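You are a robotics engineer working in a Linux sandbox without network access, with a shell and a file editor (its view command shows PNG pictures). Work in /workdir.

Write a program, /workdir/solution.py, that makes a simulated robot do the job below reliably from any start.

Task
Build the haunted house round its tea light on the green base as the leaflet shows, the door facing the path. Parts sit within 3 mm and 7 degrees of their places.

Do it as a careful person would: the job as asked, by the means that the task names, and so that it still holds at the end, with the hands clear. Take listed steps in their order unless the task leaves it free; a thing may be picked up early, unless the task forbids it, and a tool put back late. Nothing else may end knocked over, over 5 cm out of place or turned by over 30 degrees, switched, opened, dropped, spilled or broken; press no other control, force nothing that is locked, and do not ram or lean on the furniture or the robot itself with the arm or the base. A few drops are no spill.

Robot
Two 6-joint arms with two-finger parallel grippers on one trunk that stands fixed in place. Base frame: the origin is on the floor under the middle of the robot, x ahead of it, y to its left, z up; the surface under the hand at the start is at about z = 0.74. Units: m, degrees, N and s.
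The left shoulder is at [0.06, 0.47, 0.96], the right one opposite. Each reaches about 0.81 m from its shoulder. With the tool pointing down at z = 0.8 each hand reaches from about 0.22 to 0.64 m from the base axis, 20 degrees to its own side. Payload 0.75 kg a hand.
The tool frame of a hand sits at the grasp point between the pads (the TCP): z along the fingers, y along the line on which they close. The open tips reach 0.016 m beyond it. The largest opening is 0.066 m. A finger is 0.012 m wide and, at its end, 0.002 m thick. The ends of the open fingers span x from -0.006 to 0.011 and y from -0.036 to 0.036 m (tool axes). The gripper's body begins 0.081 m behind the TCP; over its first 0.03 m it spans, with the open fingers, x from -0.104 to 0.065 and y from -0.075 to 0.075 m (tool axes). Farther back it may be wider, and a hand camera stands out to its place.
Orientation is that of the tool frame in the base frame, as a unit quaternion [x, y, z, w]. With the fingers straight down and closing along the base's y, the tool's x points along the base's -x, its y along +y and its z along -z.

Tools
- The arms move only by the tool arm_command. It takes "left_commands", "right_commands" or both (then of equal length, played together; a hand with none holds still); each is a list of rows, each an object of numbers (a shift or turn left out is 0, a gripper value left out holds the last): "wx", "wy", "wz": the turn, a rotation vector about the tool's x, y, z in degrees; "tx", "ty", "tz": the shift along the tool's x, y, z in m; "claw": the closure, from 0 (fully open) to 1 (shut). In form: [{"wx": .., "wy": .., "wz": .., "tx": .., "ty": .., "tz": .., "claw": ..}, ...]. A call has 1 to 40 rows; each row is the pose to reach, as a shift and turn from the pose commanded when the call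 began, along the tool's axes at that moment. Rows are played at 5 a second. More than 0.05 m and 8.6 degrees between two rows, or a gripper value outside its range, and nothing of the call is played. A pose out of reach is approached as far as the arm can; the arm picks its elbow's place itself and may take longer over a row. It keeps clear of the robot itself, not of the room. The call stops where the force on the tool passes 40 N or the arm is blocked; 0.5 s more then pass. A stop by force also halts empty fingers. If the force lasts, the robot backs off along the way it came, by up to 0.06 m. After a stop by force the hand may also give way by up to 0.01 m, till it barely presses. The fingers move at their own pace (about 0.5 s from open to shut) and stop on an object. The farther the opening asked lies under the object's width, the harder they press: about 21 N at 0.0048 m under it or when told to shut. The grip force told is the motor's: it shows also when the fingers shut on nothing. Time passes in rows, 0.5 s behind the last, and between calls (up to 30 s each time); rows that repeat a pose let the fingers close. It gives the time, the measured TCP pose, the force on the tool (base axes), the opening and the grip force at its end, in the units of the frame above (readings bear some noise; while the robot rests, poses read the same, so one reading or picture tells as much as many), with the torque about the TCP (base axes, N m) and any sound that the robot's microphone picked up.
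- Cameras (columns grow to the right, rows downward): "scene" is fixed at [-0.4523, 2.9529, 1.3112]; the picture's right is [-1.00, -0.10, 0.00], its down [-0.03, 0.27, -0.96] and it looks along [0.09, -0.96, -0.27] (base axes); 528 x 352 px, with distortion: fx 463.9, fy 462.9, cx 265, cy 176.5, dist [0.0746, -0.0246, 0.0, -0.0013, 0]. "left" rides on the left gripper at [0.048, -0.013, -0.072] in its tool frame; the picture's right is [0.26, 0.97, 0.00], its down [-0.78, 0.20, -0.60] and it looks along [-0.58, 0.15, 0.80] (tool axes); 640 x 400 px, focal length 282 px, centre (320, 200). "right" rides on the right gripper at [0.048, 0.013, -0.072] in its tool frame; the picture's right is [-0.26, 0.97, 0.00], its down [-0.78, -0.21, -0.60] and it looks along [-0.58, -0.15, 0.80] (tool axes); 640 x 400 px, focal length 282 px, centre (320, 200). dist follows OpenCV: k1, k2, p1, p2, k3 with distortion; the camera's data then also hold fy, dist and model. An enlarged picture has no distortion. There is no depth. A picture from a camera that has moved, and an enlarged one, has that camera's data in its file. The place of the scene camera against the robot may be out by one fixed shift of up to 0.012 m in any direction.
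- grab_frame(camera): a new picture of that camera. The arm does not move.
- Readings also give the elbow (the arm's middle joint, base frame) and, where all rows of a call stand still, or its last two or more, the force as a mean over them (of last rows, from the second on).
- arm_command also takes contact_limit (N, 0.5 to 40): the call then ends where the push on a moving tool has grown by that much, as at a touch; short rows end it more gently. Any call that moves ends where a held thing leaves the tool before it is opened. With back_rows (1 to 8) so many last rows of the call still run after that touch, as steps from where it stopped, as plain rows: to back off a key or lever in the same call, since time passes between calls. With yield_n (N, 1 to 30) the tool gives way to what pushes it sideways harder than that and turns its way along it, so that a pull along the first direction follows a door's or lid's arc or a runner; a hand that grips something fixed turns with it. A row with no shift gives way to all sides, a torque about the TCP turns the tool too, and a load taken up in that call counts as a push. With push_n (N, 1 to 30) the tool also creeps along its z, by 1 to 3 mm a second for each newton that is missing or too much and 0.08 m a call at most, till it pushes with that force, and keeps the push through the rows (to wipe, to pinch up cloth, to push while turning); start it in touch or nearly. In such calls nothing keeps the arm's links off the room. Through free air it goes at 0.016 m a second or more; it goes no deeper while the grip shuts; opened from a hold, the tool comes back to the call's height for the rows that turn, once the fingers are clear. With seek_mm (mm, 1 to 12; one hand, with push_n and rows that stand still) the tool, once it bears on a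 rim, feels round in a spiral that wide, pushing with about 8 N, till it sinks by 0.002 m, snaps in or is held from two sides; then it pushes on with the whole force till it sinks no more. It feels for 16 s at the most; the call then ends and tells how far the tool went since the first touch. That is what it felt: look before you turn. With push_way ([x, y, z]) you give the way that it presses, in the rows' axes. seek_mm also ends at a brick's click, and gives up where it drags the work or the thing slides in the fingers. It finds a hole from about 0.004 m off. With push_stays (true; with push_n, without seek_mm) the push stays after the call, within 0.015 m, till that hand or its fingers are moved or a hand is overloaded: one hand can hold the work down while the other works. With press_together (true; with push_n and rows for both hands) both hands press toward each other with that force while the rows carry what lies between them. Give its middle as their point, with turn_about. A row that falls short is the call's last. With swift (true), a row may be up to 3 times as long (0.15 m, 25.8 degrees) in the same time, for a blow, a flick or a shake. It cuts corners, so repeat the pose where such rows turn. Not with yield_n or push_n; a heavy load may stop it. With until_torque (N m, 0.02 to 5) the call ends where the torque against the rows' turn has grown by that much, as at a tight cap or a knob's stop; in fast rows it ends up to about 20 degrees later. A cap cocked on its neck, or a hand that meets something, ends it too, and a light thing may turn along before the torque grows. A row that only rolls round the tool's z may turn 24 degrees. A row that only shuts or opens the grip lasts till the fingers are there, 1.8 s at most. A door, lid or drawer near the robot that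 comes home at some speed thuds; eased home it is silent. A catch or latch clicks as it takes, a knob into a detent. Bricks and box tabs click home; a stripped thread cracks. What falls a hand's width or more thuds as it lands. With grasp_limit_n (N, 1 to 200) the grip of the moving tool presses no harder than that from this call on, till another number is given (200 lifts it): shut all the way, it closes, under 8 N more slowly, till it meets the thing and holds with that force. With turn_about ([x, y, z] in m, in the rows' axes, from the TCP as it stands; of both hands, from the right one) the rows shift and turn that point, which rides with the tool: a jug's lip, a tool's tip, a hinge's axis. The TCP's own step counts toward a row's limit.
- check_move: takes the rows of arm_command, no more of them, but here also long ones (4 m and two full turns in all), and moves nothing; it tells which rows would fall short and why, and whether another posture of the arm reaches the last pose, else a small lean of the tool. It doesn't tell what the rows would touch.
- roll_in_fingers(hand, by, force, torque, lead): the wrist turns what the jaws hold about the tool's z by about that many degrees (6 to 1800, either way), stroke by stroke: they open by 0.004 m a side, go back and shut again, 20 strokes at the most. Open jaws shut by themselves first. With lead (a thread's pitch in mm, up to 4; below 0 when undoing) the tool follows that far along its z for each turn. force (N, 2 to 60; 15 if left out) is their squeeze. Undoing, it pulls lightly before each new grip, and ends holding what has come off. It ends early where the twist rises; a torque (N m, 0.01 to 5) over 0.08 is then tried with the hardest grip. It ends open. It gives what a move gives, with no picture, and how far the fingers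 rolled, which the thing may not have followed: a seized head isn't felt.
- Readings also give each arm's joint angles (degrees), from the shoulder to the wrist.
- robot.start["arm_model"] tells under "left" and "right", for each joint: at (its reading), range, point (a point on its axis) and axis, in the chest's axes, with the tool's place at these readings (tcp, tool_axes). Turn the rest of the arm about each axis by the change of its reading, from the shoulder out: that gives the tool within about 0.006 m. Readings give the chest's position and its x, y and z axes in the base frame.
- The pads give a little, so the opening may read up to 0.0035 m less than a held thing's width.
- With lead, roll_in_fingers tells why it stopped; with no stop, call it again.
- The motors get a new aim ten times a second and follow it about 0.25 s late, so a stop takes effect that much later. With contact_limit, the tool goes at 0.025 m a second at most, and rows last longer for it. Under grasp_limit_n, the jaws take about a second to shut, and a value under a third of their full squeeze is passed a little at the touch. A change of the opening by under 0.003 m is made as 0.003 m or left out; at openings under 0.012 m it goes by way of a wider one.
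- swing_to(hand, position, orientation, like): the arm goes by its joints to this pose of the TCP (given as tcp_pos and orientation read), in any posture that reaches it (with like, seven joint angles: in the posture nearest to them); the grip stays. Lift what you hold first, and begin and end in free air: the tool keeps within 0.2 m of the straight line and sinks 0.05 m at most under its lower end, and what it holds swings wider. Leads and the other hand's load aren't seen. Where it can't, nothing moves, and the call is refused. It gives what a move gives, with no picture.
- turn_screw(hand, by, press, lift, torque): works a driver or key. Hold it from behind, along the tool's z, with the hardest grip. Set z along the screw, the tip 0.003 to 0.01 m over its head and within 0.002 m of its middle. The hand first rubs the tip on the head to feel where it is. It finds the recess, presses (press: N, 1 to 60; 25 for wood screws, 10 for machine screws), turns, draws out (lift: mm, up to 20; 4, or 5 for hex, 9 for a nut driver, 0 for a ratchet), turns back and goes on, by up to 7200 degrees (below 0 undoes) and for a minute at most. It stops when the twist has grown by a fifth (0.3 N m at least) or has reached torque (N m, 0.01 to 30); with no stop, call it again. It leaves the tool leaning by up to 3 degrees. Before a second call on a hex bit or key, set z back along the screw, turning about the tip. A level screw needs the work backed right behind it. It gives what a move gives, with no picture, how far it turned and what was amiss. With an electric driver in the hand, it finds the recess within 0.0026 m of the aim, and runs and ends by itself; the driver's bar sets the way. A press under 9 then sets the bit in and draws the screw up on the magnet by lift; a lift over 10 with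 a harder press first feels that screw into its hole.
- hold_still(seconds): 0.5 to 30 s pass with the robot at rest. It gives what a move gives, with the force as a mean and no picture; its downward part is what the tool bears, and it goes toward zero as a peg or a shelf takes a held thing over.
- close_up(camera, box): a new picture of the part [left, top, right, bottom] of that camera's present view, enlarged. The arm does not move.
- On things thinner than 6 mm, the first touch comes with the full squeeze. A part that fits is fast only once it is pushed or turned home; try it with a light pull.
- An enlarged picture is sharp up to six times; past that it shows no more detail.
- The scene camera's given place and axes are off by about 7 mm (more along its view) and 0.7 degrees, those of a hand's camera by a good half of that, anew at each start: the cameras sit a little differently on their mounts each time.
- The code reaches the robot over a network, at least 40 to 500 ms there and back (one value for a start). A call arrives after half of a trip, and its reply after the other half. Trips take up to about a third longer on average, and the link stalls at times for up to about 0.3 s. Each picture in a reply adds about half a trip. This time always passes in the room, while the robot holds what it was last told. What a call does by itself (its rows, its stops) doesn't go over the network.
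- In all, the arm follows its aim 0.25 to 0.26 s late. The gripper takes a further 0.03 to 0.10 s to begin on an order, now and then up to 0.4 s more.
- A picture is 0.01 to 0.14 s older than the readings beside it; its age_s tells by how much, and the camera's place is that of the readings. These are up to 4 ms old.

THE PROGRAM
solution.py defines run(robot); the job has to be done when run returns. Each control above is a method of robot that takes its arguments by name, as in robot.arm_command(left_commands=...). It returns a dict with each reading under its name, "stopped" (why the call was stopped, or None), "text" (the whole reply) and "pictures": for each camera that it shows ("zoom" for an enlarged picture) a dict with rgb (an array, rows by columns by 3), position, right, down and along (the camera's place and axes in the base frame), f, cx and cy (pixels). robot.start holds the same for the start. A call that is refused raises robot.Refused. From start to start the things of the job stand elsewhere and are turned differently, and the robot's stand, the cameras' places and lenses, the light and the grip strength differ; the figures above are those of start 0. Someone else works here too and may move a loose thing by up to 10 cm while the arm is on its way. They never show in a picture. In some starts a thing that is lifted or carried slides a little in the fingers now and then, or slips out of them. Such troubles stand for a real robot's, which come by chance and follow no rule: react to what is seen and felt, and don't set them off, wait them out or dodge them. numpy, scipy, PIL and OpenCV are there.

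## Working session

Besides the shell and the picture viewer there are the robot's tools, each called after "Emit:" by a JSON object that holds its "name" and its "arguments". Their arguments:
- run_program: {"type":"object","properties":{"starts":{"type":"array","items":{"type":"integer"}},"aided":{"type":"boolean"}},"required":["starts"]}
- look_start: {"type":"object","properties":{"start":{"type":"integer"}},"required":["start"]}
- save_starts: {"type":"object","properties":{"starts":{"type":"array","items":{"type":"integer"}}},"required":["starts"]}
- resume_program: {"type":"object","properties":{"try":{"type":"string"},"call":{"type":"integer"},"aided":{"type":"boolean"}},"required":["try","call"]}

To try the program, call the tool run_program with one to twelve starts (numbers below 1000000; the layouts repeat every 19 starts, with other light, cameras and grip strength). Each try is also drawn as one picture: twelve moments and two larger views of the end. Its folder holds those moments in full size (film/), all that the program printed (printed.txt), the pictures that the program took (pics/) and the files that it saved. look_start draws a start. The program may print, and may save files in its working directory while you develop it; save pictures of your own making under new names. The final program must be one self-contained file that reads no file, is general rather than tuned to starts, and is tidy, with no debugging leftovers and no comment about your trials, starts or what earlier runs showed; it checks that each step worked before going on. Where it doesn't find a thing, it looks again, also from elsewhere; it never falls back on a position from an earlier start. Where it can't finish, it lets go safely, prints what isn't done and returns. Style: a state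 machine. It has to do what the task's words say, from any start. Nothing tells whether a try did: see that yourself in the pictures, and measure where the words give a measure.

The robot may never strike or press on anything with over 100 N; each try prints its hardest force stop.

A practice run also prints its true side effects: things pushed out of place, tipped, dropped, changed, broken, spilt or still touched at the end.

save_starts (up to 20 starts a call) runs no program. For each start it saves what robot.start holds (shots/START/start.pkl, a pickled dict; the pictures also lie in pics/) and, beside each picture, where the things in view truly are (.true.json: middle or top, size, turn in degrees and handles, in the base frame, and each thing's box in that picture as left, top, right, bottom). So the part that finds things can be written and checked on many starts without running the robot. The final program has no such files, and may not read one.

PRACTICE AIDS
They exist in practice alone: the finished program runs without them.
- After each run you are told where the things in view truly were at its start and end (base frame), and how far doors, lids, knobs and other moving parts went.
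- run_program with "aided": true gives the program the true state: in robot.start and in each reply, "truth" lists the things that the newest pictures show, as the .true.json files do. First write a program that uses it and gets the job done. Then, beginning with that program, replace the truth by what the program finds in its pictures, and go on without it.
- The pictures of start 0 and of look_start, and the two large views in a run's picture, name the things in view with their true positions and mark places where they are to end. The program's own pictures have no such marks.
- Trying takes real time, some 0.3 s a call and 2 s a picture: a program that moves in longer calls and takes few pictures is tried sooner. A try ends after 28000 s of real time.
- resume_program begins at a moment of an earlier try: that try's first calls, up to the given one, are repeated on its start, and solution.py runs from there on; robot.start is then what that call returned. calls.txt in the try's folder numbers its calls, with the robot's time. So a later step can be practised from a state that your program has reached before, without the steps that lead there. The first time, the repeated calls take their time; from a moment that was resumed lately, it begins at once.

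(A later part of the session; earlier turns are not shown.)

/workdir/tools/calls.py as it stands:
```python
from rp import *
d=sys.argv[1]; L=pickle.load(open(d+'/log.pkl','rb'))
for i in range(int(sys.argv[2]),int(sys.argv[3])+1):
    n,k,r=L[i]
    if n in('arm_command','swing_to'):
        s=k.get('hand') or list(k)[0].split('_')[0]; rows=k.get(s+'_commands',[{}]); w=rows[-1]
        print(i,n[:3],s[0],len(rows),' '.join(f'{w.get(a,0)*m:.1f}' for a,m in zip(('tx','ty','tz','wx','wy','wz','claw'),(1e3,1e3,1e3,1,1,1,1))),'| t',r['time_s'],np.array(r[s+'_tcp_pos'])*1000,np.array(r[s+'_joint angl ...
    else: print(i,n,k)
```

```bash
cd /workdir/tools; python calls.py ../runs/032_start151 362 370 | cut -c1-230; python calls.py ../runs/032_start147 471 482 | cut -c1-230; grep -A14 "^ 370 == inspect" ../runs/032_start151/trace.txt | cut -c1-200;  grep -A24 "^ 482 == inspect" ../runs/032_start147/trace.txt | cut -c1-200
```

```text
362 arm l 1 0.0 0.0 0.0 0.0 0.0 0.0 0.2 | t 670.2 [532.6 331.9 858.9] [19.6 31.4 84.1 -9.4 60.9 65.2] F [ 2.4 -1.1 -2.7] w 0.0551 0.0  
363 arm l 5 0.3 2.2 39.5 -1.4 0.6 0.6 0.0 | t 671.8 [540.3 336.7 841.4] [18.8 33.4 84.2 -9.7 57.8 64.7] F [-0.4 -0.2  2. ] w 0.0551 0.1  
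364 arm l 5 4.8 1.0 20.7 -0.2 0.1 -0.2 0.0 | t 673.4 [540.2 337.2 820.4] [ 18.8  35.4  85.1 -10.1  55.   65.5] F [0.4 0.1 1.3] w 0.0551 0.0  
365 arm l 4 3.4 -1.1 15.6 0.0 0.0 0.0 0.0 | t 674.8 [542.7 336.8 813.2] [ 18.8  36.2  85.4 -10.7  53.3  66.1] F [-3.2  0.2 16. ] w 0.0556 1.2  
366 arm l 1 0.0 0.0 0.0 0.0 0.0 0.0 0.2 | t 675.5 [542.8 336.8 813.2] [ 18.8  36.2  85.4 -10.7  53.3  66.1] F [-3.8 -0.1 16.3] w 0.0554 1.0  
367 arm l 8 -14.9 -7.6 -60.9 2.9 -1.7 -0.3 0.0 | t 677.7 [541.9 336.4 840.9] [18.8 33.6 84.1 -9.9 57.5 65.1] F [-0.4  0.  -2.9] w 0.0551 0.0  
368 arm l 1 0.0 0.0 0.0 0.0 0.0 0.0 0.0 | t 678.7 [542.3 336.4 841.9] [ 18.8  33.5  84.1 -10.1  57.5  65.3] F [ 0.6  0.6 -2.5] w 0.0659 0.0  
369 arm r 6 -31.0 -7.0 -25.9 -0.3 -2.4 2.0 0.0 | t 680.4 [195.3 -91.9 934.6] [ 86.1  -0.5 129.9 -68.7  36.1  84.6] F [ 0.2 -0.8 -2.5] w 0.0659 0.0  
370 arm r 1 0.0 0.0 0.0 0.0 0.0 0.0 0.0 | t 681.2 [195.6 -91.6 935. ] [ 86.1  -0.5 129.8 -68.6  36.1  84.5] F [-0.2  0.4 -2.2] w 0.0659 0.1  
471 arm l 1 0.0 0.0 0.0 0.0 0.0 0.0 0.5 | t 860.4 [423.  370.7 802.7] [ 15.5  26.3 106.3  -0.4  56.4  12.5] F [0.  0.2 0.7] w 0.0311 0.1  
472 arm l 6 -4.3 -1.0 -37.2 0.5 -2.7 -0.4 0.0 | t 862.3 [423.  371.  822.6] [ 15.4  23.7 105.8  -0.3  59.3  12.7] F [-0.8  1.3 -2.2] w 0.0311 0.2  
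473 arm l 4 6.8 3.0 22.0 -0.4 2.5 0.3 0.0 | t 863.7 [423.5 371.6 819.3] [ 15.3  23.9 106.2  -0.4  58.3  12.7] F [ 0.7 -0.7  2.5] w 0.0311 0.1  
474 arm l 5 -2.7 -1.7 19.7 0.3 0.1 0.0 0.0 | t 865.4 [423.5 370.9 798.4] [ 15.3  26.8 106.3   0.   55.7  12.4] F [ 1.6 -0.2  1.6] w 0.0311 0.1  
475 arm l 3 -6.0 -2.1 8.6 0.0 0.0 0.0 0.0 | t 866.6 [421.9 371.3 787.3] [ 15.3  28.6 106.1   0.   55.1  12.4] F [-4.   0.8  2.1] w 0.0311 0.2  
476 arm l 2 -1.5 -0.2 4.8 0.0 0.0 0.0 0.0 | t 867.6 [423.  371.5 782.6] [ 15.2  29.2 106.1   0.   54.4  12.3] F [-4.   0.1  1.1] w 0.0311 0.0  
477 arm l 1 0.0 0.0 0.0 0.0 0.0 0.0 1.0 | t 868.6 [423.7 371.5 782.3] [ 15.2  29.4 105.9   0.   54.4  12.3] F [-3.5  0.7  1.3] w 0.0 22.4  
478 arm l 1 0.0 0.0 0.0 0.0 0.0 0.0 0.5 | t 869.7 [424.1 371.4 782.4] [ 15.2  29.4 105.8   0.   54.4  12.3] F [-2.3  0.1  1. ] w 0.0311 0.0  
479 arm l 7 3.3 1.2 -55.4 0.2 -1.9 -0.6 0.0 | t 871.7 [424.1 371.3 822.7] [ 15.1  24.2 105.    0.1  60.2  12.5] F [-1.3  1.1 -3.5] w 0.0311 0.1  
480 arm l 1 0.0 0.0 0.0 0.0 0.0 0.0 0.0 | t 872.7 [424.8 371.4 823.8] [ 15.1  24.2 104.8   0.   60.5  12.6] F [-1.5 -0.2 -1.8] w 0.0659 0.0  
481 arm r 5 -12.1 -3.8 -13.7 -0.1 0.6 0.3 0.0 | t 874.4 [ 499.9 -134.3  997.7] [  22.8   47.2   39.1   44.7   99.6 -108.5] F [-6.5 -3.9 -0.2] w 0.0659 0.1  
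482 arm r 1 0.0 0.0 0.0 0.0 0.0 0.0 0.0 | t 875.2 [ 500.  -134.3  998. ] [  22.8   47.2   39.    44.7   99.7 -108.5] F [-5.9 -1.9 -2.1] w 0.0659 0.1  
 370 == inspect t=681 cpu=152
 373    fit base: s0.88 n1535 d[-0.6 -1.3 -0.0][-0.2 0.1 0.1]
 373    fit base: s0.97 n615 d[-0.3 0.6 -0.5][0.0 0.1 -0.4]
 373    fit door wall: s0.97 n219 d[-0.3 0.3 -0.4][0.3 0.1 0.4]
 373    fit window wall: s0.89 n129 d[1.0 0.2 -0.3][-0.0 -0.2 -1.3]
 373    fit window wall: s0.85 n173 d[0.8 0.2 -0.2][-0.1 -0.1 0.8]
 373    fit window wall: s0.94 n209 d[0.1 1.0 -0.2][0.4 0.1 -0.4]
 373    fit post: s0.88 n122 d[1.2 -0.2 0.1][-0.8 -0.7 -1.1]
 373    fit post: s0.90 n222 d[-0.6 0.4 -0.4][0.1 -0.1 -0.3]
 373    fit post: s0.92 n319 d[-0.2 0.6 -0.3][0.1 -0.0 1.0]
 373    fit post: s0.89 n174 d[-0.3 0.7 -0.1][0.1 -0.0 -0.1]
 373    gauge 11 11 11 11 11 11 11 11
 373 == choose t=685 cpu=155
 373 == approach t=685 cpu=155 upper storey left cost 0.01 tilt 10 w 44+11 at [540.0 335.5 740.7] 39 to [364.0 24.3 813.9]
 375    fit upper storey: s0.32 n371 d[17.4 1.9 -2.0][0.4 -1.4 -0.4]
 482 == inspect t=875 cpu=166
 486    fit base: s0.94 n930 d[0.0 0.8 2.1][0.2 -0.0 0.3]
 486    fit base: s0.94 n943 d[-0.0 -0.0 2.1][0.1 -0.0 0.0]
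 486    fit upper storey: s0.91 n636 d[0.6 -0.1 -0.1][-0.1 0.1 0.0]
 486    gauge 11
 486 == choose t=881 cpu=167
 486 == approach t=881 cpu=167 roof left cost 0.09 tilt 30 w 20+11 at [415.5 369.8 740.9] 3 to [406.0 54.5 866.2]
 489    fit roof: s0.10 n300 d[-4.9 -3.3 0.2][-0.1 -0.1 0.6]
 489    refit roof False [415.5 369.8 740.9] 2.9 lean 0.3
 491    fit roof: s0.16 n361 d[0.2 13.3 0.6][1.0 -0.0 1.1]
 491    refit roof False [415.5 369.8 740.9] 2.9 lean 0.3
 491 SETBACK the roof is not where it was
 491 == search t=890 cpu=168
 491    try_seats roof False
 493    cand roof [462 411 740] l1 s0.94 w7.1 t0.66 | [329 477 768] l124 s0.54 w-0.2 t0.60 | [328 464 768] l124 s0.53 w-0.3 t0.35
 493 == choose t=890 cpu=171
 493 == inspect t=890 cpu=171
 497    fit base: s0.96 n736 d[-0.4 -0.7 1.5][-0.1 0.1 -0.1]
 497    fit base: s0.96 n757 d[0.0 0.0 1.6][-0.1 0.1 -0.0]
 497    fit upper storey: s0.94 n568 d[0.4 -0.5 0.3][0.1 0.0 0.1]
 497    gauge 11
 497 == choose t=898 cpu=171
 497 == approach t=898 cpu=171 roof left cost 0.06 tilt 10 w 20+11 at [461.5 410.9 740.4] -176 to [406.0 54.7 865.5]
 500    fit roof: s0.80 n346 d[1.4 0.0 1.9][-0.9 -0.8 0.0]
 500    refit roof True [460.1 410.8 742.3] -176.2 lean 0.9
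```

```bash
cd /workdir; sed -n 70,105p src/z_record.py; grep -l "left the tool\|slipped out" runs/*/printed.txt | tr '\n' ' '
```

```text
    fits = _FIT(b.scout, things, pictures, [pad @ spread((3, 1, 3), (2, 5, 2)) @ pad.T, level_spread(support.pose, 3, 2, 0.7, 0.4)], 2 * MM)
    seat = fits[1].pose @ m.seat.spot
    _note(f'   probe{_STAGE[0]} belief {_v((thing.pose - m.seat.pose)[:3, 3])} seen {_v((fits[0].pose - seat)[:3, 3])} part {_v((fits[0].pose - thing.pose)[:3, 3])} seat {_v((seat - m.seat.pose)[:3, 3])} rot {_v(untwist(inv(seat) @ fits[0].pose)[3:], 1 / DEG)} s{fits[0].share:.2f} {fits[1].share:.2f}')
    _TR.append(dict(call=len(_REC.log) - 1, truth=r.get('truth'), kind=thing.kind.name, pose=thing.pose, seat=m.seat.pose, base=b.room.base.pose, support=support.pose, seen=[f.pose for f in fits], spot=m.seat.spot, tool=arm.pose, side=arm.side, borne=arm.borne, stage=_STAGE[0], eye=pictures[1].eye))
_TR, _B, _STAGE, _AIDED = [], [], [0], False
_wrap(Builder, '__init__', lambda s, *a: _B.append(s))
def _st(k, arm): _STAGE[0] = k; _truth(arm)
_wrap(Arm, 'lower', lambda s, out, m, *a: _st(2, s), lambda s, *a: _st(1, s))
_DROPS = 0
def _inject(robot):
    rng = np.random.default_rng(int(abs(robot.start['left_tcp_pos'][0] * 1e4 + robot.start['pictures']['left']['rgb'].mean() * 1e3)))
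    kinds = [POST, WALL, DOOR, CHIMNEY, BAT, TREE, STONE]
    due = [kinds[k] for k in rng.permutation(len(kinds))[:_DROPS]]; play = Arm.play
    def dropping(self, aims, opening=None):
        if self.load and self.load.kind in due and len(aims) >= 9 and norm((aims[-1] - aims[0])[:2, 3]) > 0.06:
            due.remove(self.load.kind); k = int(rng.integers(1, min(len(aims), 37) - 2)); part = aims[:k + 3]
            values = (untwist(inv(self.aim) @ part) / np.r_[1, 1, 1, DEG, DEG, DEG]).round(7).tolist()
            rows = [dict(zip(('tx', 'ty', 'tz', 'wx', 'wy', 'wz'), v)) for v in values]
            for row in rows[k:]: row['claw'] = float(np.clip(1 - (self.opening + 0.008) / WIDEST, 0, 1))
            self.note(self.robot.arm_command(**{self.side + '_commands': rows})); self.aim = part[-1]
            at = self.chain.tool(self.plain.joints(part[k])) @ self.load.place
            _note(f'DROPPED {self.load.kind.name} row {k}/{len(aims)} at {_v(at[:3, 3])}'); print('test drop', self.load.kind.name, _v(at[:3, 3], n=0))
            opening = self.opening; self.note(self.robot.arm_command(**{self.side + '_commands': [{'claw': 1.0}]})); self.swing(self.q)
            raise Trouble('dropped')
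        return play(self, aims, opening)
    Arm.play = dropping
def run(robot):
    global _REC, _AIDED
    _AIDED = 'truth' in robot.start
    if _DROPS: _inject(robot)
    _REC = rec = _Recorder(robot)
    try: _run(rec)
    except Exception: print(_tb.format_exc()[-900:]); _note(_tb.format_exc())
    finally:
        if type(robot).__name__ != 'Replay':
            _pickle.dump(rec.log, open('log.pkl', 'wb')); _pickle.dump(_TR, open('truth.pkl', 'wb')); open('trace.txt', 'w').write('\n'.join(_T) + '\n')
runs/024_start42/printed.txt runs/024_start43/printed.txt runs/025_start64/printed.txt runs/025_start66/printed.txt runs/027_start100/printed.txt runs/028_start117/printed.txt runs/028_start118/printed.txt runs/029_start133/printed.txt runs/029_start134/printed.txt 
```

```bash
cd /workdir; cat src/g_room.py; sed -n 1,270p src/h_plan.py
```

```text
from f_arm import *
#---
# ---------------------------------------------------------------- the room

Body = collections.namedtuple('Body', 'shape pose berth')


class Thing:
    """A thing at a place on its parent: a holder, a part of the house, an arm, or else the room."""

    def __init__(self, kind, place=None, parent=None):
        self.kind, self.shape, self.place, self.parent = kind, kind.shape, place, parent
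        self.berth = {LEAFLET: 8 * MM, DECK: 4 * MM}.get(kind, 0)
        self.lost = place is None
        self.seat = None

    @property
    def pose(self):
        return self.parent.pose @ self.place if self.parent else self.place

    @property
    def root(self):
        """The thing at the bottom of its stack."""
        return self.parent.root if isinstance(self.parent, Thing) else self

    @property
    def upright(self):
        return lean_of(self.pose) < 12 * DEG

    def under(self, other):
        """Whether this is the other thing or bears it."""
        return other is self or isinstance(other.parent, Thing) and self.under(other.parent)

    def put(self, pose, parent=None):
        self.parent, self.seat, self.lost = parent, None, False
        self.correct(pose)

    def correct(self, pose):
        self.place = inv(self.parent.pose) @ pose if self.parent else pose

    def settle(self, seat):
        self.place, self.parent, self.seat, self.lost = seat.spot, seat.support, seat, False
        return self

    def lose(self):
        self.put(self.pose)
        self.lost = True

    def points(self, most=40):
        balls = self.kind.balls
        return apply(self.pose, balls[np.linspace(0, len(balls) - 1, most).astype(int), :3])


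class Seat:
    """Where a part is to go: a spot on a support, or on the table if that is None."""

    def __init__(self, kind, support, spot, entry=0.0):
        self.kind, self.support, self.spot, self.entry = kind, support, spot, entry

    @property
    def pose(self):
        return self.support.pose @ self.spot if self.support else self.spot


class Room:
    """What is known of the things, the arms and the table."""

    CELL = 5 * MM
    AXES = np.arange(0.15, 0.85, CELL), np.arange(-0.62, 0.62, CELL)

    def __init__(self, arms):
        self.arms = arms
        self.things = [Thing(kind) for kind in (BASE, LEAFLET, WALL_RACK, POST_RACK, STOREY, ROOF, LIGHT, CHIMNEY, CHIMNEY)]
        self.base, self.leaflet, self.deck = *self.things[:2], Thing(DECK, np.eye(4))
        self.slots = [Seat(kind, rack, place, 10 * MM) for rack in self.things for kind, place in RACKED.get(rack.kind, [])]
        self.things += [Thing(slot.kind).settle(slot) for slot in self.slots]
        self.steps = [[Seat(kind, self.every(support)[0], place, kind.entry) for kind, support, place in step]
                      for step in STEPS]
        self.cells = level(grid(*self.AXES), TABLE)
        self.bare = np.zeros([len(axis) for axis in self.AXES], bool)
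        self.clutter = np.full(self.bare.shape, 0.025)          # how high unknown things may stand

    def every(self, kind):
        return [thing for thing in self.things if thing.kind is kind]

    def empty(self, seats):
        return [seat for seat in seats if all(thing.seat is not seat for thing in self.things)]

    def steps_left(self):
        return [self.empty(step) for step in self.steps if self.empty(step)]

    def spare(self, kind):
        """The things of this kind that aren't yet part of the house."""
        return [thing for thing in self.every(kind) if not any(thing.seat in step for step in self.steps)]

    @contextlib.contextmanager
    def supposing(self):
        """Whatever is done to the things within is forgotten afterwards."""
        states = [dict(vars(thing)) for thing in self.things]
        yield
        for thing, state in zip(self.things, states):
            vars(thing).update(state)

    def other(self, arm):
        return self.arms[arm is self.arms[0]]

    def holder(self):
        return next((arm for arm in self.arms if arm.load), None)

    def solids(self, without=()):
        return [thing for thing in self.things + [self.deck] if not thing.root.lost and thing not in without]

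    def stack(self, bottom, without=()):
        """A thing and all that it bears, but for the stacks of these others."""
        return [thing for thing in self.things if bottom.under(thing) and not thing.lost or thing is bottom
                if not any(other is not bottom and bottom.under(other) and other.under(thing) for other in without)]

    def whole(self, bottom, without=()):
        """The shape and the colours of such a stack."""
        shape, stack = Shape(), self.stack(bottom, without)
        for thing in stack:
            local = np.eye(4)
            step = thing
            while step is not bottom:
                local, step = step.place @ local, step.parent
            shape.join(thing.shape, local)
        return shape, sorted({colour for thing in stack for colour in thing.kind.colours})

    def gaps(self, points, radii, bodies, table=True, enough=0.055):
        """The least gap, up to `enough`, between each set of balls and these bodies, or the table
        with what may be on it."""
        gap, squares = np.full(points.shape[:-1], enough), np.einsum('...k,...k', points, points)
        if table:
            gap = np.minimum(gap, points[..., 2] - TABLE - (radii > 0.01) * self.read(self.clutter, points) - radii)
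        for body in bodies:
            shape, pose, reach = body.shape, body.pose, radii + body.berth
            middle = apply(pose, shape.middle)
            near = squares - points @ (2 * middle) < (shape.radius + reach + enough) ** 2 - middle @ middle
            if near.any():
                reach = np.broadcast_to(reach, near.shape)[near]
                gap[near] = np.minimum(gap[near], shape.clearance(apply(inv(pose), points[near]), reach + enough) - reach)
        return gap.min(-1)

    def clearance(self, arm, postures):
        """How clear the arm is of all else; it keeps high and near while things are unknown."""
        points, radii = arm.chain.body(postures, arm.balls())
        gap = self.gaps(points, radii, self.solids([arm.load]) + [self.other(arm)])
        if any(thing.lost for thing in self.things):
            gap = np.minimum(gap, (points[..., 2] - radii).min(-1) - TABLE - 0.09)
        if self.leaflet.lost:
            gap = np.minimum(gap, 0.6 - (points[..., 0] + radii).max(-1))
        return gap

    def places(self):
        """Points all over the table and the plates on it, as far as an arm reaches."""
        reached = cdist(self.cells[:, :2], [at[:2] for at in SHOULDER.values()]).min(1) < 0.78
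        places = self.cells[reached & ((self.cells[:, :2] > WORKTOP[0] - 0.02) & (self.cells[:, :2] < WORKTOP[1])).all(1)]
        for plate in self.solids():
            if plate.kind in PLATES:
                places[plate.shape.clearance(apply(inv(plate.pose), places + 5 * MM * UP)) < 0, 2] += 14 * MM
        return places

    def chart(self, pictures):
        """Notes where these pictures show the table bare, or a known thing on it."""
        for picture in pictures:
            seen = picture.among([self.leaflet] * (not self.leaflet.lost)).sees(self.cells)
            self.bare.ravel()[seen] |= picture.shows(['table'], picture.project(self.cells[seen]))
        self.bare |= self.distances(self.solids([self.leaflet, self.deck])) < 0.02
        self.clutter = np.where(self.leeway([]) < 0.025, 0.025, 0.002)

    def distances(self, things):
        """A map of how far the cells of the table are from these things."""
        covered = np.zeros(self.bare.shape, np.uint8)
        for thing in things:
            cv2.fillConvexPoly(covered, cv2.convexHull(self.cell_of(apply(thing.pose, thing.shape.corners))[:, ::-1]), 1)
        return cv2.distanceTransform(1 - covered, cv2.DIST_L2, 5) * self.CELL

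    def leeway(self, things):
        """The same, but also from all that isn't bare table."""
        bare = cv2.morphologyEx(self.bare.astype(np.uint8), cv2.MORPH_CLOSE, np.ones((5, 5)))
        bare[[0, -1]] = bare[:, [0, -1]] = 0
        return np.minimum(cv2.distanceTransform(bare, cv2.DIST_L2, 5) * self.CELL, self.distances(things))

    def cell_of(self, points):
        cells = (points[..., :2] - [axis[0] for axis in self.AXES]) / self.CELL
        return np.clip(cells.round(), 0, np.subtract(self.bare.shape, 1)).astype(np.int32)

    def read(self, chart, points):
        cells = self.cell_of(points)
        return chart[cells[..., 0], cells[..., 1]]
from g_room import *
#---
# ---------------------------------------------------------------- planning

SAFE = 0.022                                    # the least gap on a free way
EXCHANGE = 1.0                                  # the cost of passing a part from hand to hand
RISES = np.array([[0], [0.02], [0.06]])         # heights at which a way in from above is checked


def strain(merit):
    """The cost of a merit, which is 1 at best and 0 at the limit of what can be done."""
    return np.where(merit > 0, (1 - np.minimum(merit, 1)) ** 2, np.inf)


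def stretch(arm, tools, rises=RISES):
    """The cost for an arm of taking these tool frames and of rising from them."""
    merit = np.min([ease(arm.chain.joints(raised(tools, rise[0]))) for rise in rises], 0)
    return strain(merit) + 0.1 * (lean_of(tools @ frame(DOWN)) / (45 * DEG)) ** 2


class Move:
    """A way to bring a thing to a seat, or without one to the other hand; the thing's frame is
    to be turned by `turn` first."""

    def __init__(self, cost=np.inf, arm=None, thing=None, seat=None, turn=None, grip=None, width=0.0, slack=0.0):
        self.cost, self.arm, self.thing, self.seat = cost, arm, thing, seat
        self.turn, self.grip, self.width, self.opening = turn, grip, width, min(width + slack, WIDEST)

    @property
    def pick(self):
        return self.thing.pose @ self.turn @ self.grip

    def like(self, other):
        apart = untwist(inv(self.pick) @ other.pick)
        return self.arm is other.arm and norm(apart[:3]) < 8 * MM and norm(apart[3:]) < 25 * DEG

    def __bool__(self):
        return bool(self.cost < np.inf)

    def __lt__(self, other):
        return self.cost < other.cost


class Planner:
    LOOSE, TIGHT = 11 * MM, 5 * MM              # how much wider than a thing the fingers open

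    def __init__(self, room):
        self.room = room
        self.chance = np.random.default_rng(0)
        self.shunned = []                       # picks that have failed: arm, thing and tool frame

    def shun(self, move):
        self.shunned.append((move.arm, move.thing, move.pick))

    def aversion(self, thing, tools):
        """What it costs each arm to take the thing by these tool frames as it has tried in vain."""
        costs = np.zeros((2, *tools.shape[:-2]))
        for arm, other, pick in self.shunned:
            alike = (tools[..., :3, :3] * pick[:3, :3]).sum((-1, -2)) > 1 + 2 * np.cos(15 * DEG)
            costs[self.room.arms.index(arm)] += 0.25 * alike * (other is thing)
        return costs

    # ---- grips

    def tightness(self, tools, openings, bodies, held=None, wanted=True, rises=RISES):
        """The cost of the open hand's nearness to these bodies; the held one it may just miss."""
        cost = np.full(tools.shape[:-2], np.inf)
        for opening in np.unique(openings):
            some = np.broadcast_to((openings == opening) & wanted, cost.shape)
            if some.any():
                balls = hand_balls(min(opening, WIDEST))
                distinct, which = np.unique(tools[some].round(5), axis=0, return_inverse=True)
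                points = apply(np.r_[drawn(distinct, rises[:2, 0]), raised(drawn(distinct, 0.02), rises[2:] - 0.02)], balls[:, :3])
                merit = self.room.gaps(points, balls[:, 3], bodies, True, 6 * MM) / (6 * MM)
                if held:
                    merit = np.minimum(merit, self.room.gaps(points, balls[:, 3], [held], False, 1.5 * MM) / (1.5 * MM))
                cost[some] = strain(merit.min(0))[which.ravel()]
        return cost

    def picks(self, thing, slack, without=()):
        """A thing's like turns, the grips for each, as deep as there is room for the fingertips, and what
        they cost each arm. A square thing that stands free may be taken askew: the pads square it up."""
        kind, bodies = thing.kind, self.room.solids([thing, *without])
        skews = np.radians([0, -22, 22, 45] if len(kind.turns) == 4 and thing.upright and not thing.parent else [0])
        turns = (frame(rz(skews))[:, None] @ kind.turns).reshape(-1, 4, 4)
        tools, openings = thing.pose @ turns[:, None] @ kind.grips, np.minimum(kind.widths + slack, WIDEST)
        costs = np.array([stretch(arm, tools) for arm in self.room.arms]) + kind.costs + self.aversion(thing, tools)
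        costs += 1.8 * np.abs(skews).repeat(len(kind.turns))[:, None]
        some, lifts = costs.min(0) < np.inf, np.arange(0, 8.6, 0.85) * MM
        options = drawn(tools[some], lifts)
        tips = apply(options, fingertips(np.broadcast_to(openings, some.shape)[some]))
        lift = (self.room.gaps(tips, np.zeros(4), bodies, True, 2 * MM).T - 0.01 * lifts).argmax(1)
        tools[some] = options[lift, np.arange(len(lift))]
        costs[:, some] += strain(1 - lifts[lift] / (10 * MM))
        costs += self.tightness(tools, openings, bodies, thing, some)
        return thing, slack, turns, inv(thing.pose @ turns)[:, None] @ tools, costs + 0.4 * (slack < self.LOOSE)

    def seating(self, thing, seat, slack):
        """What it costs each arm to set a thing into this seat by each grip."""
        kind, bodies = seat.kind, self.room.solids([thing])
        tools = above(seat.pose @ kind.grips, TABLE + 2 * MM)
        costs = np.array([stretch(arm, tools, np.r_[RISES, [[seat.entry + 0.04]]]) for arm in self.room.arms])
        return costs + self.tightness(tools, kind.widths + slack, bodies, Thing(kind, seat.pose), costs.min(0) < np.inf)

    def best_move(self, picks, seat):
        """The best way to fill the seat by one of these picks."""
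        kind, best = seat.kind, Move()
        for thing, slack, turns, grips, costs in picks:
            if costs.min() < best.cost:
                costs = costs + self.seating(thing, seat, slack)[:, None]
                a, k, g = np.unravel_index(costs.argmin(), costs.shape)
                move = Move(costs[a, k, g], self.room.arms[a], thing, seat, turns[k], grips[k, g], kind.widths[g], slack)
                best = min(best, move)
        return best

    def direct_moves(self, seats, things=None):
        """The best move for each of these seats."""
        moves = [Move()] * len(seats)
        for slack in (self.LOOSE, self.TIGHT):
            for kind in dict.fromkeys(seat.kind for seat, move in zip(seats, moves) if move.cost > 0.7):
                picks = [self.picks(thing, slack) for thing in things or self.room.spare(kind)]
                moves = [min(move, self.best_move(picks, seat)) if seat.kind is kind else move
                         for seat, move in zip(seats, moves)]
        return moves

    def hardest_move(self, seats):
        """The direct move for that one of the seats which is hardest to fill."""
        return max(filter(None, self.direct_moves(seats)), default=Move())

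    def next_move(self, seats):
        """The move that fills one of these seats; a part that has fallen over comes first."""
        spares = list(dict.fromkeys(thing for seat in seats for thing in self.room.spare(seat.kind)))
        for thing in sorted(spares, key=lambda thing: thing.upright):
            fitting = [seat for seat in seats if seat.kind is thing.kind]
            move = self.hardest_move(seats) if thing.upright else min(self.direct_moves(fitting, [thing]))
            if move.cost > 2 * EXCHANGE:
                move = min(move, self.relay(thing, fitting))
            if move:
                break
        return move

    def clearings(self, thing, kept_free=()):
        """Points of bare table that have room for a thing, well away from these others."""
        room, cells, found = self.room, self.room.cells, []
        free = np.minimum(room.leeway(room.solids([thing])), room.distances(kept_free) - 0.02).ravel() - thing.shape.radius
        for side in SIDES:
            awkward = np.abs(norm(cells[:, :2] - SHOULDER[side][:2]) - 0.42)
            score = 4 * np.minimum(free, 0.04) - np.maximum(awkward, 0.05) - 0.15 * norm(cells - thing.pose[:3, 3])
            score[free < 0.01] = -np.inf
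            for _ in range(2):
                if score.max() > -np.inf:
                    found.append(cells[score.argmax()])
                    score[norm(cells - found[-1]) < 0.08] = -np.inf
        return found

    def move_aside(self, thing, kept_free):
        """The move that sets a thing down out of the way of these others."""
        yaws = yaw_of(thing.pose) + np.radians([0, -30, 30])
        seats = [Seat(thing.kind, None, frame(rz(yaw), at)) for at in self.clearings(thing, kept_free) for yaw in yaws]
        return min(self.direct_moves(seats, [thing]), default=Move())

    def over_clearing(self, arm):
        """A posture in which the hand points down over open table, with room for its load however that hangs."""
        spots = raised(shift(np.array(self.clearings(arm.load) or [arm.pose[:3, 3]])), 2 * arm.load.shape.radius + 0.03)
        tools = spots[:, None] @ frame(rz(np.radians(np.arange(0, 360, 30))) @ DOWN)
        postures = arm.chain.joints(tools)
        costs = stretch(arm, tools, [[0], [-2 * arm.load.shape.radius]]) + 0.1 * np.abs(postures - arm.q).max(-1)
        if costs.min() == np.inf:
            raise Trouble('no open table is in reach')
        return postures[np.unravel_index(costs.argmin(), costs.shape)]

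    def stops(self, thing):
        """Seats for setting a held part down: in its holder, or on the table, if need be as it is held."""
        room, kind = self.room, thing.kind
        rests = kind.rests + [grounded(kind.shape, thing.pose[:3, :3])]
        return [slot for slot in room.empty(room.slots) if slot.kind is kind] + [
            Seat(kind, None, frame(rz(yaw), at) @ rest)
            for at in self.clearings(thing) for rest in rests for yaw in np.radians(np.arange(0, 360, 45))]

    def onward(self, arm, seats):
        """The best way to bring what the arm holds to one of these seats."""
        thing, best = arm.load, Move()
        grips = inv(thing.place @ thing.kind.turns)
        for seat, slack in itertools.product(seats, (self.LOOSE, self.TIGHT)):
            balls = hand_balls(min(arm.opening + slack, WIDEST))
            tools = raised(seat.pose @ grips, np.r_[RISES, [[seat.entry + 0.04]]])
            gaps = self.room.gaps(apply(tools, balls[:, :3]), balls[:, 3], self.room.solids([thing]))
            costs = strain(ease(arm.chain.joints(tools)).min(0) + 0.05) + strain(gaps.min(0) / (6 * MM) + 0.4)
            costs += 0.3 * (np.arange(len(grips)) > 0) + 0.4 * (slack < self.LOOSE)
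            k = costs.argmin()
            best = min(best, Move(costs[k], arm, thing, seat, thing.kind.turns[k], grips[k], arm.opening, slack))
        return best

    # ---- from hand to hand

    def meeting(self, kind, grip, width):
        """What each grip on a thing costs while another hand holds it by this one; either hand
        must be able to draw back till it is free."""
        aloft = shift(2 * UP)
        thing, fingers, palm = Thing(kind, aloft @ inv(grip)), finger_shape(width + self.TIGHT), arm_shape(-0.3 * UP)
        tools = thing.pose @ kind.turns[:, None] @ kind.grips
        hand = [Body(fingers, aloft, 2 * MM), Body(palm, aloft, 15 * MM)]
        costs = 0.15 * (1 + tools[..., 2, 2]) + self.tightness(tools, kind.widths + self.LOOSE, hand, thing, rises=RISES[:1])
        for theirs, mine in ((aloft, backed(tools)), (backed(aloft), tools)):
            hand = [Body(shape, theirs, Arm.berth + SAFE) for shape in (finger_shape(WIDEST), palm)]
            costs += self.tightness(mine, WIDEST, hand, None, costs < np.inf, RISES[:1])
        return costs

    def prospects(self, thing, seats):
        """What it costs each arm from each grip on to get the thing into one of the seats, if need
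        be by passing it on once."""
        kind = thing.kind
        direct = np.min([self.seating(thing, seat, self.LOOSE) for seat in seats], 0)
        costs = direct.copy()
        for a, own in enumerate(direct + kind.costs):
            for g in np.argsort(own)[:24:4]:
                passed = own[g] + 2 * EXCHANGE + self.meeting(kind, kind.grips[g], kind.widths[g]).min(0)
                costs[1 - a] = np.minimum(costs[1 - a], passed)
        return costs + kind.costs

    def offerings(self, arm, thing):
        """Postures between the arms in which this one may hold a thing out, and their costs."""
        x, y, z, tilt, bearing, roll = grid((0.3, 0.39, 0.48), np.arange(-0.2, 0.21, 0.1), (0.13, 0.19, 0.26),
                                            *map(np.radians, ((20, 45, 70, 95), (-50, -25, 0, 25, 50), range(0, 360, 30)))).T
        bearing += np.arctan2(y - SHOULDER[arm.side][1], x - SHOULDER[arm.side][0])
        tools = frame(rz(bearing) @ ry(np.pi - tilt) @ rz(roll), np.c_[x, y, TABLE + z])
        postures = arm.chain.joints(tools)
        costs = strain(np.minimum(ease(postures), ease(arm.chain.joints(backed(tools)))) - 0.2) + 2 * z
        some = self.chance.permutation(np.flatnonzero(costs < np.inf))[:2500]
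        balls = np.r_[hand_balls(WIDEST)[:18], [(0, 0, 0, 1.5 * thing.shape.radius)]]
        some = some[self.room.gaps(*arm.chain.body(postures[some], balls), self.room.solids([thing])) > SAFE]
        return postures[some], costs[some]

    def exchange(self, giver, thing, grip, width, prospects, offerings):
        """The best move by which the other arm takes over a thing that is held by this grip."""
        room, kind, taker = self.room, thing.kind, self.room.other(giver)
        costs = prospects[room.arms.index(taker)] + self.meeting(kind, grip, width) + EXCHANGE
        turns, grips = np.unravel_index(np.argsort(costs, None)[:40], costs.shape)
        postures, efforts = offerings
        tools = giver.chain.tool(postures)[:, None] @ inv(grip) @ kind.turns[turns] @ kind.grips[grips]
        reaches = taker.chain.joints(np.array([tools, backed(tools)]))
        costs = costs[turns, grips] + efforts[:, None] + strain(ease(reaches).min(0) - 0.2)
        costs += self.aversion(thing, tools)[room.arms.index(taker)]
        for p, n in zip(*np.unravel_index(np.argsort(costs, None)[:600:3], costs.shape)):
            points, radii = taker.chain.body(reaches[:, p, n], hand_balls(WIDEST)[:18])
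            if costs[p, n] < np.inf and room.gaps(points, radii, room.solids([thing])).min() > SAFE + 0.01:
                other = Body(giver.shape_at(postures[p]), giver.chain.tool(postures[p]), 0)
                if (room.gaps(points, radii, [other]) > [0.012, giver.berth + SAFE]).all():
                    g = grips[n]
                    move = Move(costs[p, n], taker, thing, None, kind.turns[turns[n]], kind.grips[g], kind.widths[g], self.LOOSE)
                    move.offer = postures[p]
                    return move
        return Move()

    def relay(self, thing, seats):
        """The best pick of a thing from which it can reach one of the seats by way of the other hand."""
        kind, best, tried = thing.kind, Move(), []
        prospects, offerings = self.prospects(thing, seats), [self.offerings(arm, thing) for arm in self.room.arms]
        for _, slack, turns, grips, costs in (self.picks(thing, slack) for slack in (self.LOOSE, self.TIGHT)):
            for a, k, g in zip(*np.unravel_index(np.argsort(costs, None)[:(costs < np.inf).sum()], costs.shape)):
                move = Move(costs[a, k, g], self.room.arms[a], thing, None, turns[k], grips[k, g], kind.widths[g], slack)
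                if len(tried) < 12 and move.cost + 1.5 * EXCHANGE < best.cost and not any(move.like(other) for other in tried):
                    tried.append(move)
                    move.cost += self.exchange(move.arm, thing, move.grip, move.width, prospects, offerings[a]).cost
                    best = min(best, move)
        return best

    def handing_over(self, arm, seats):
        """The best move by which the other arm takes over what this one holds, for one of these seats."""
        thing = arm.load
```

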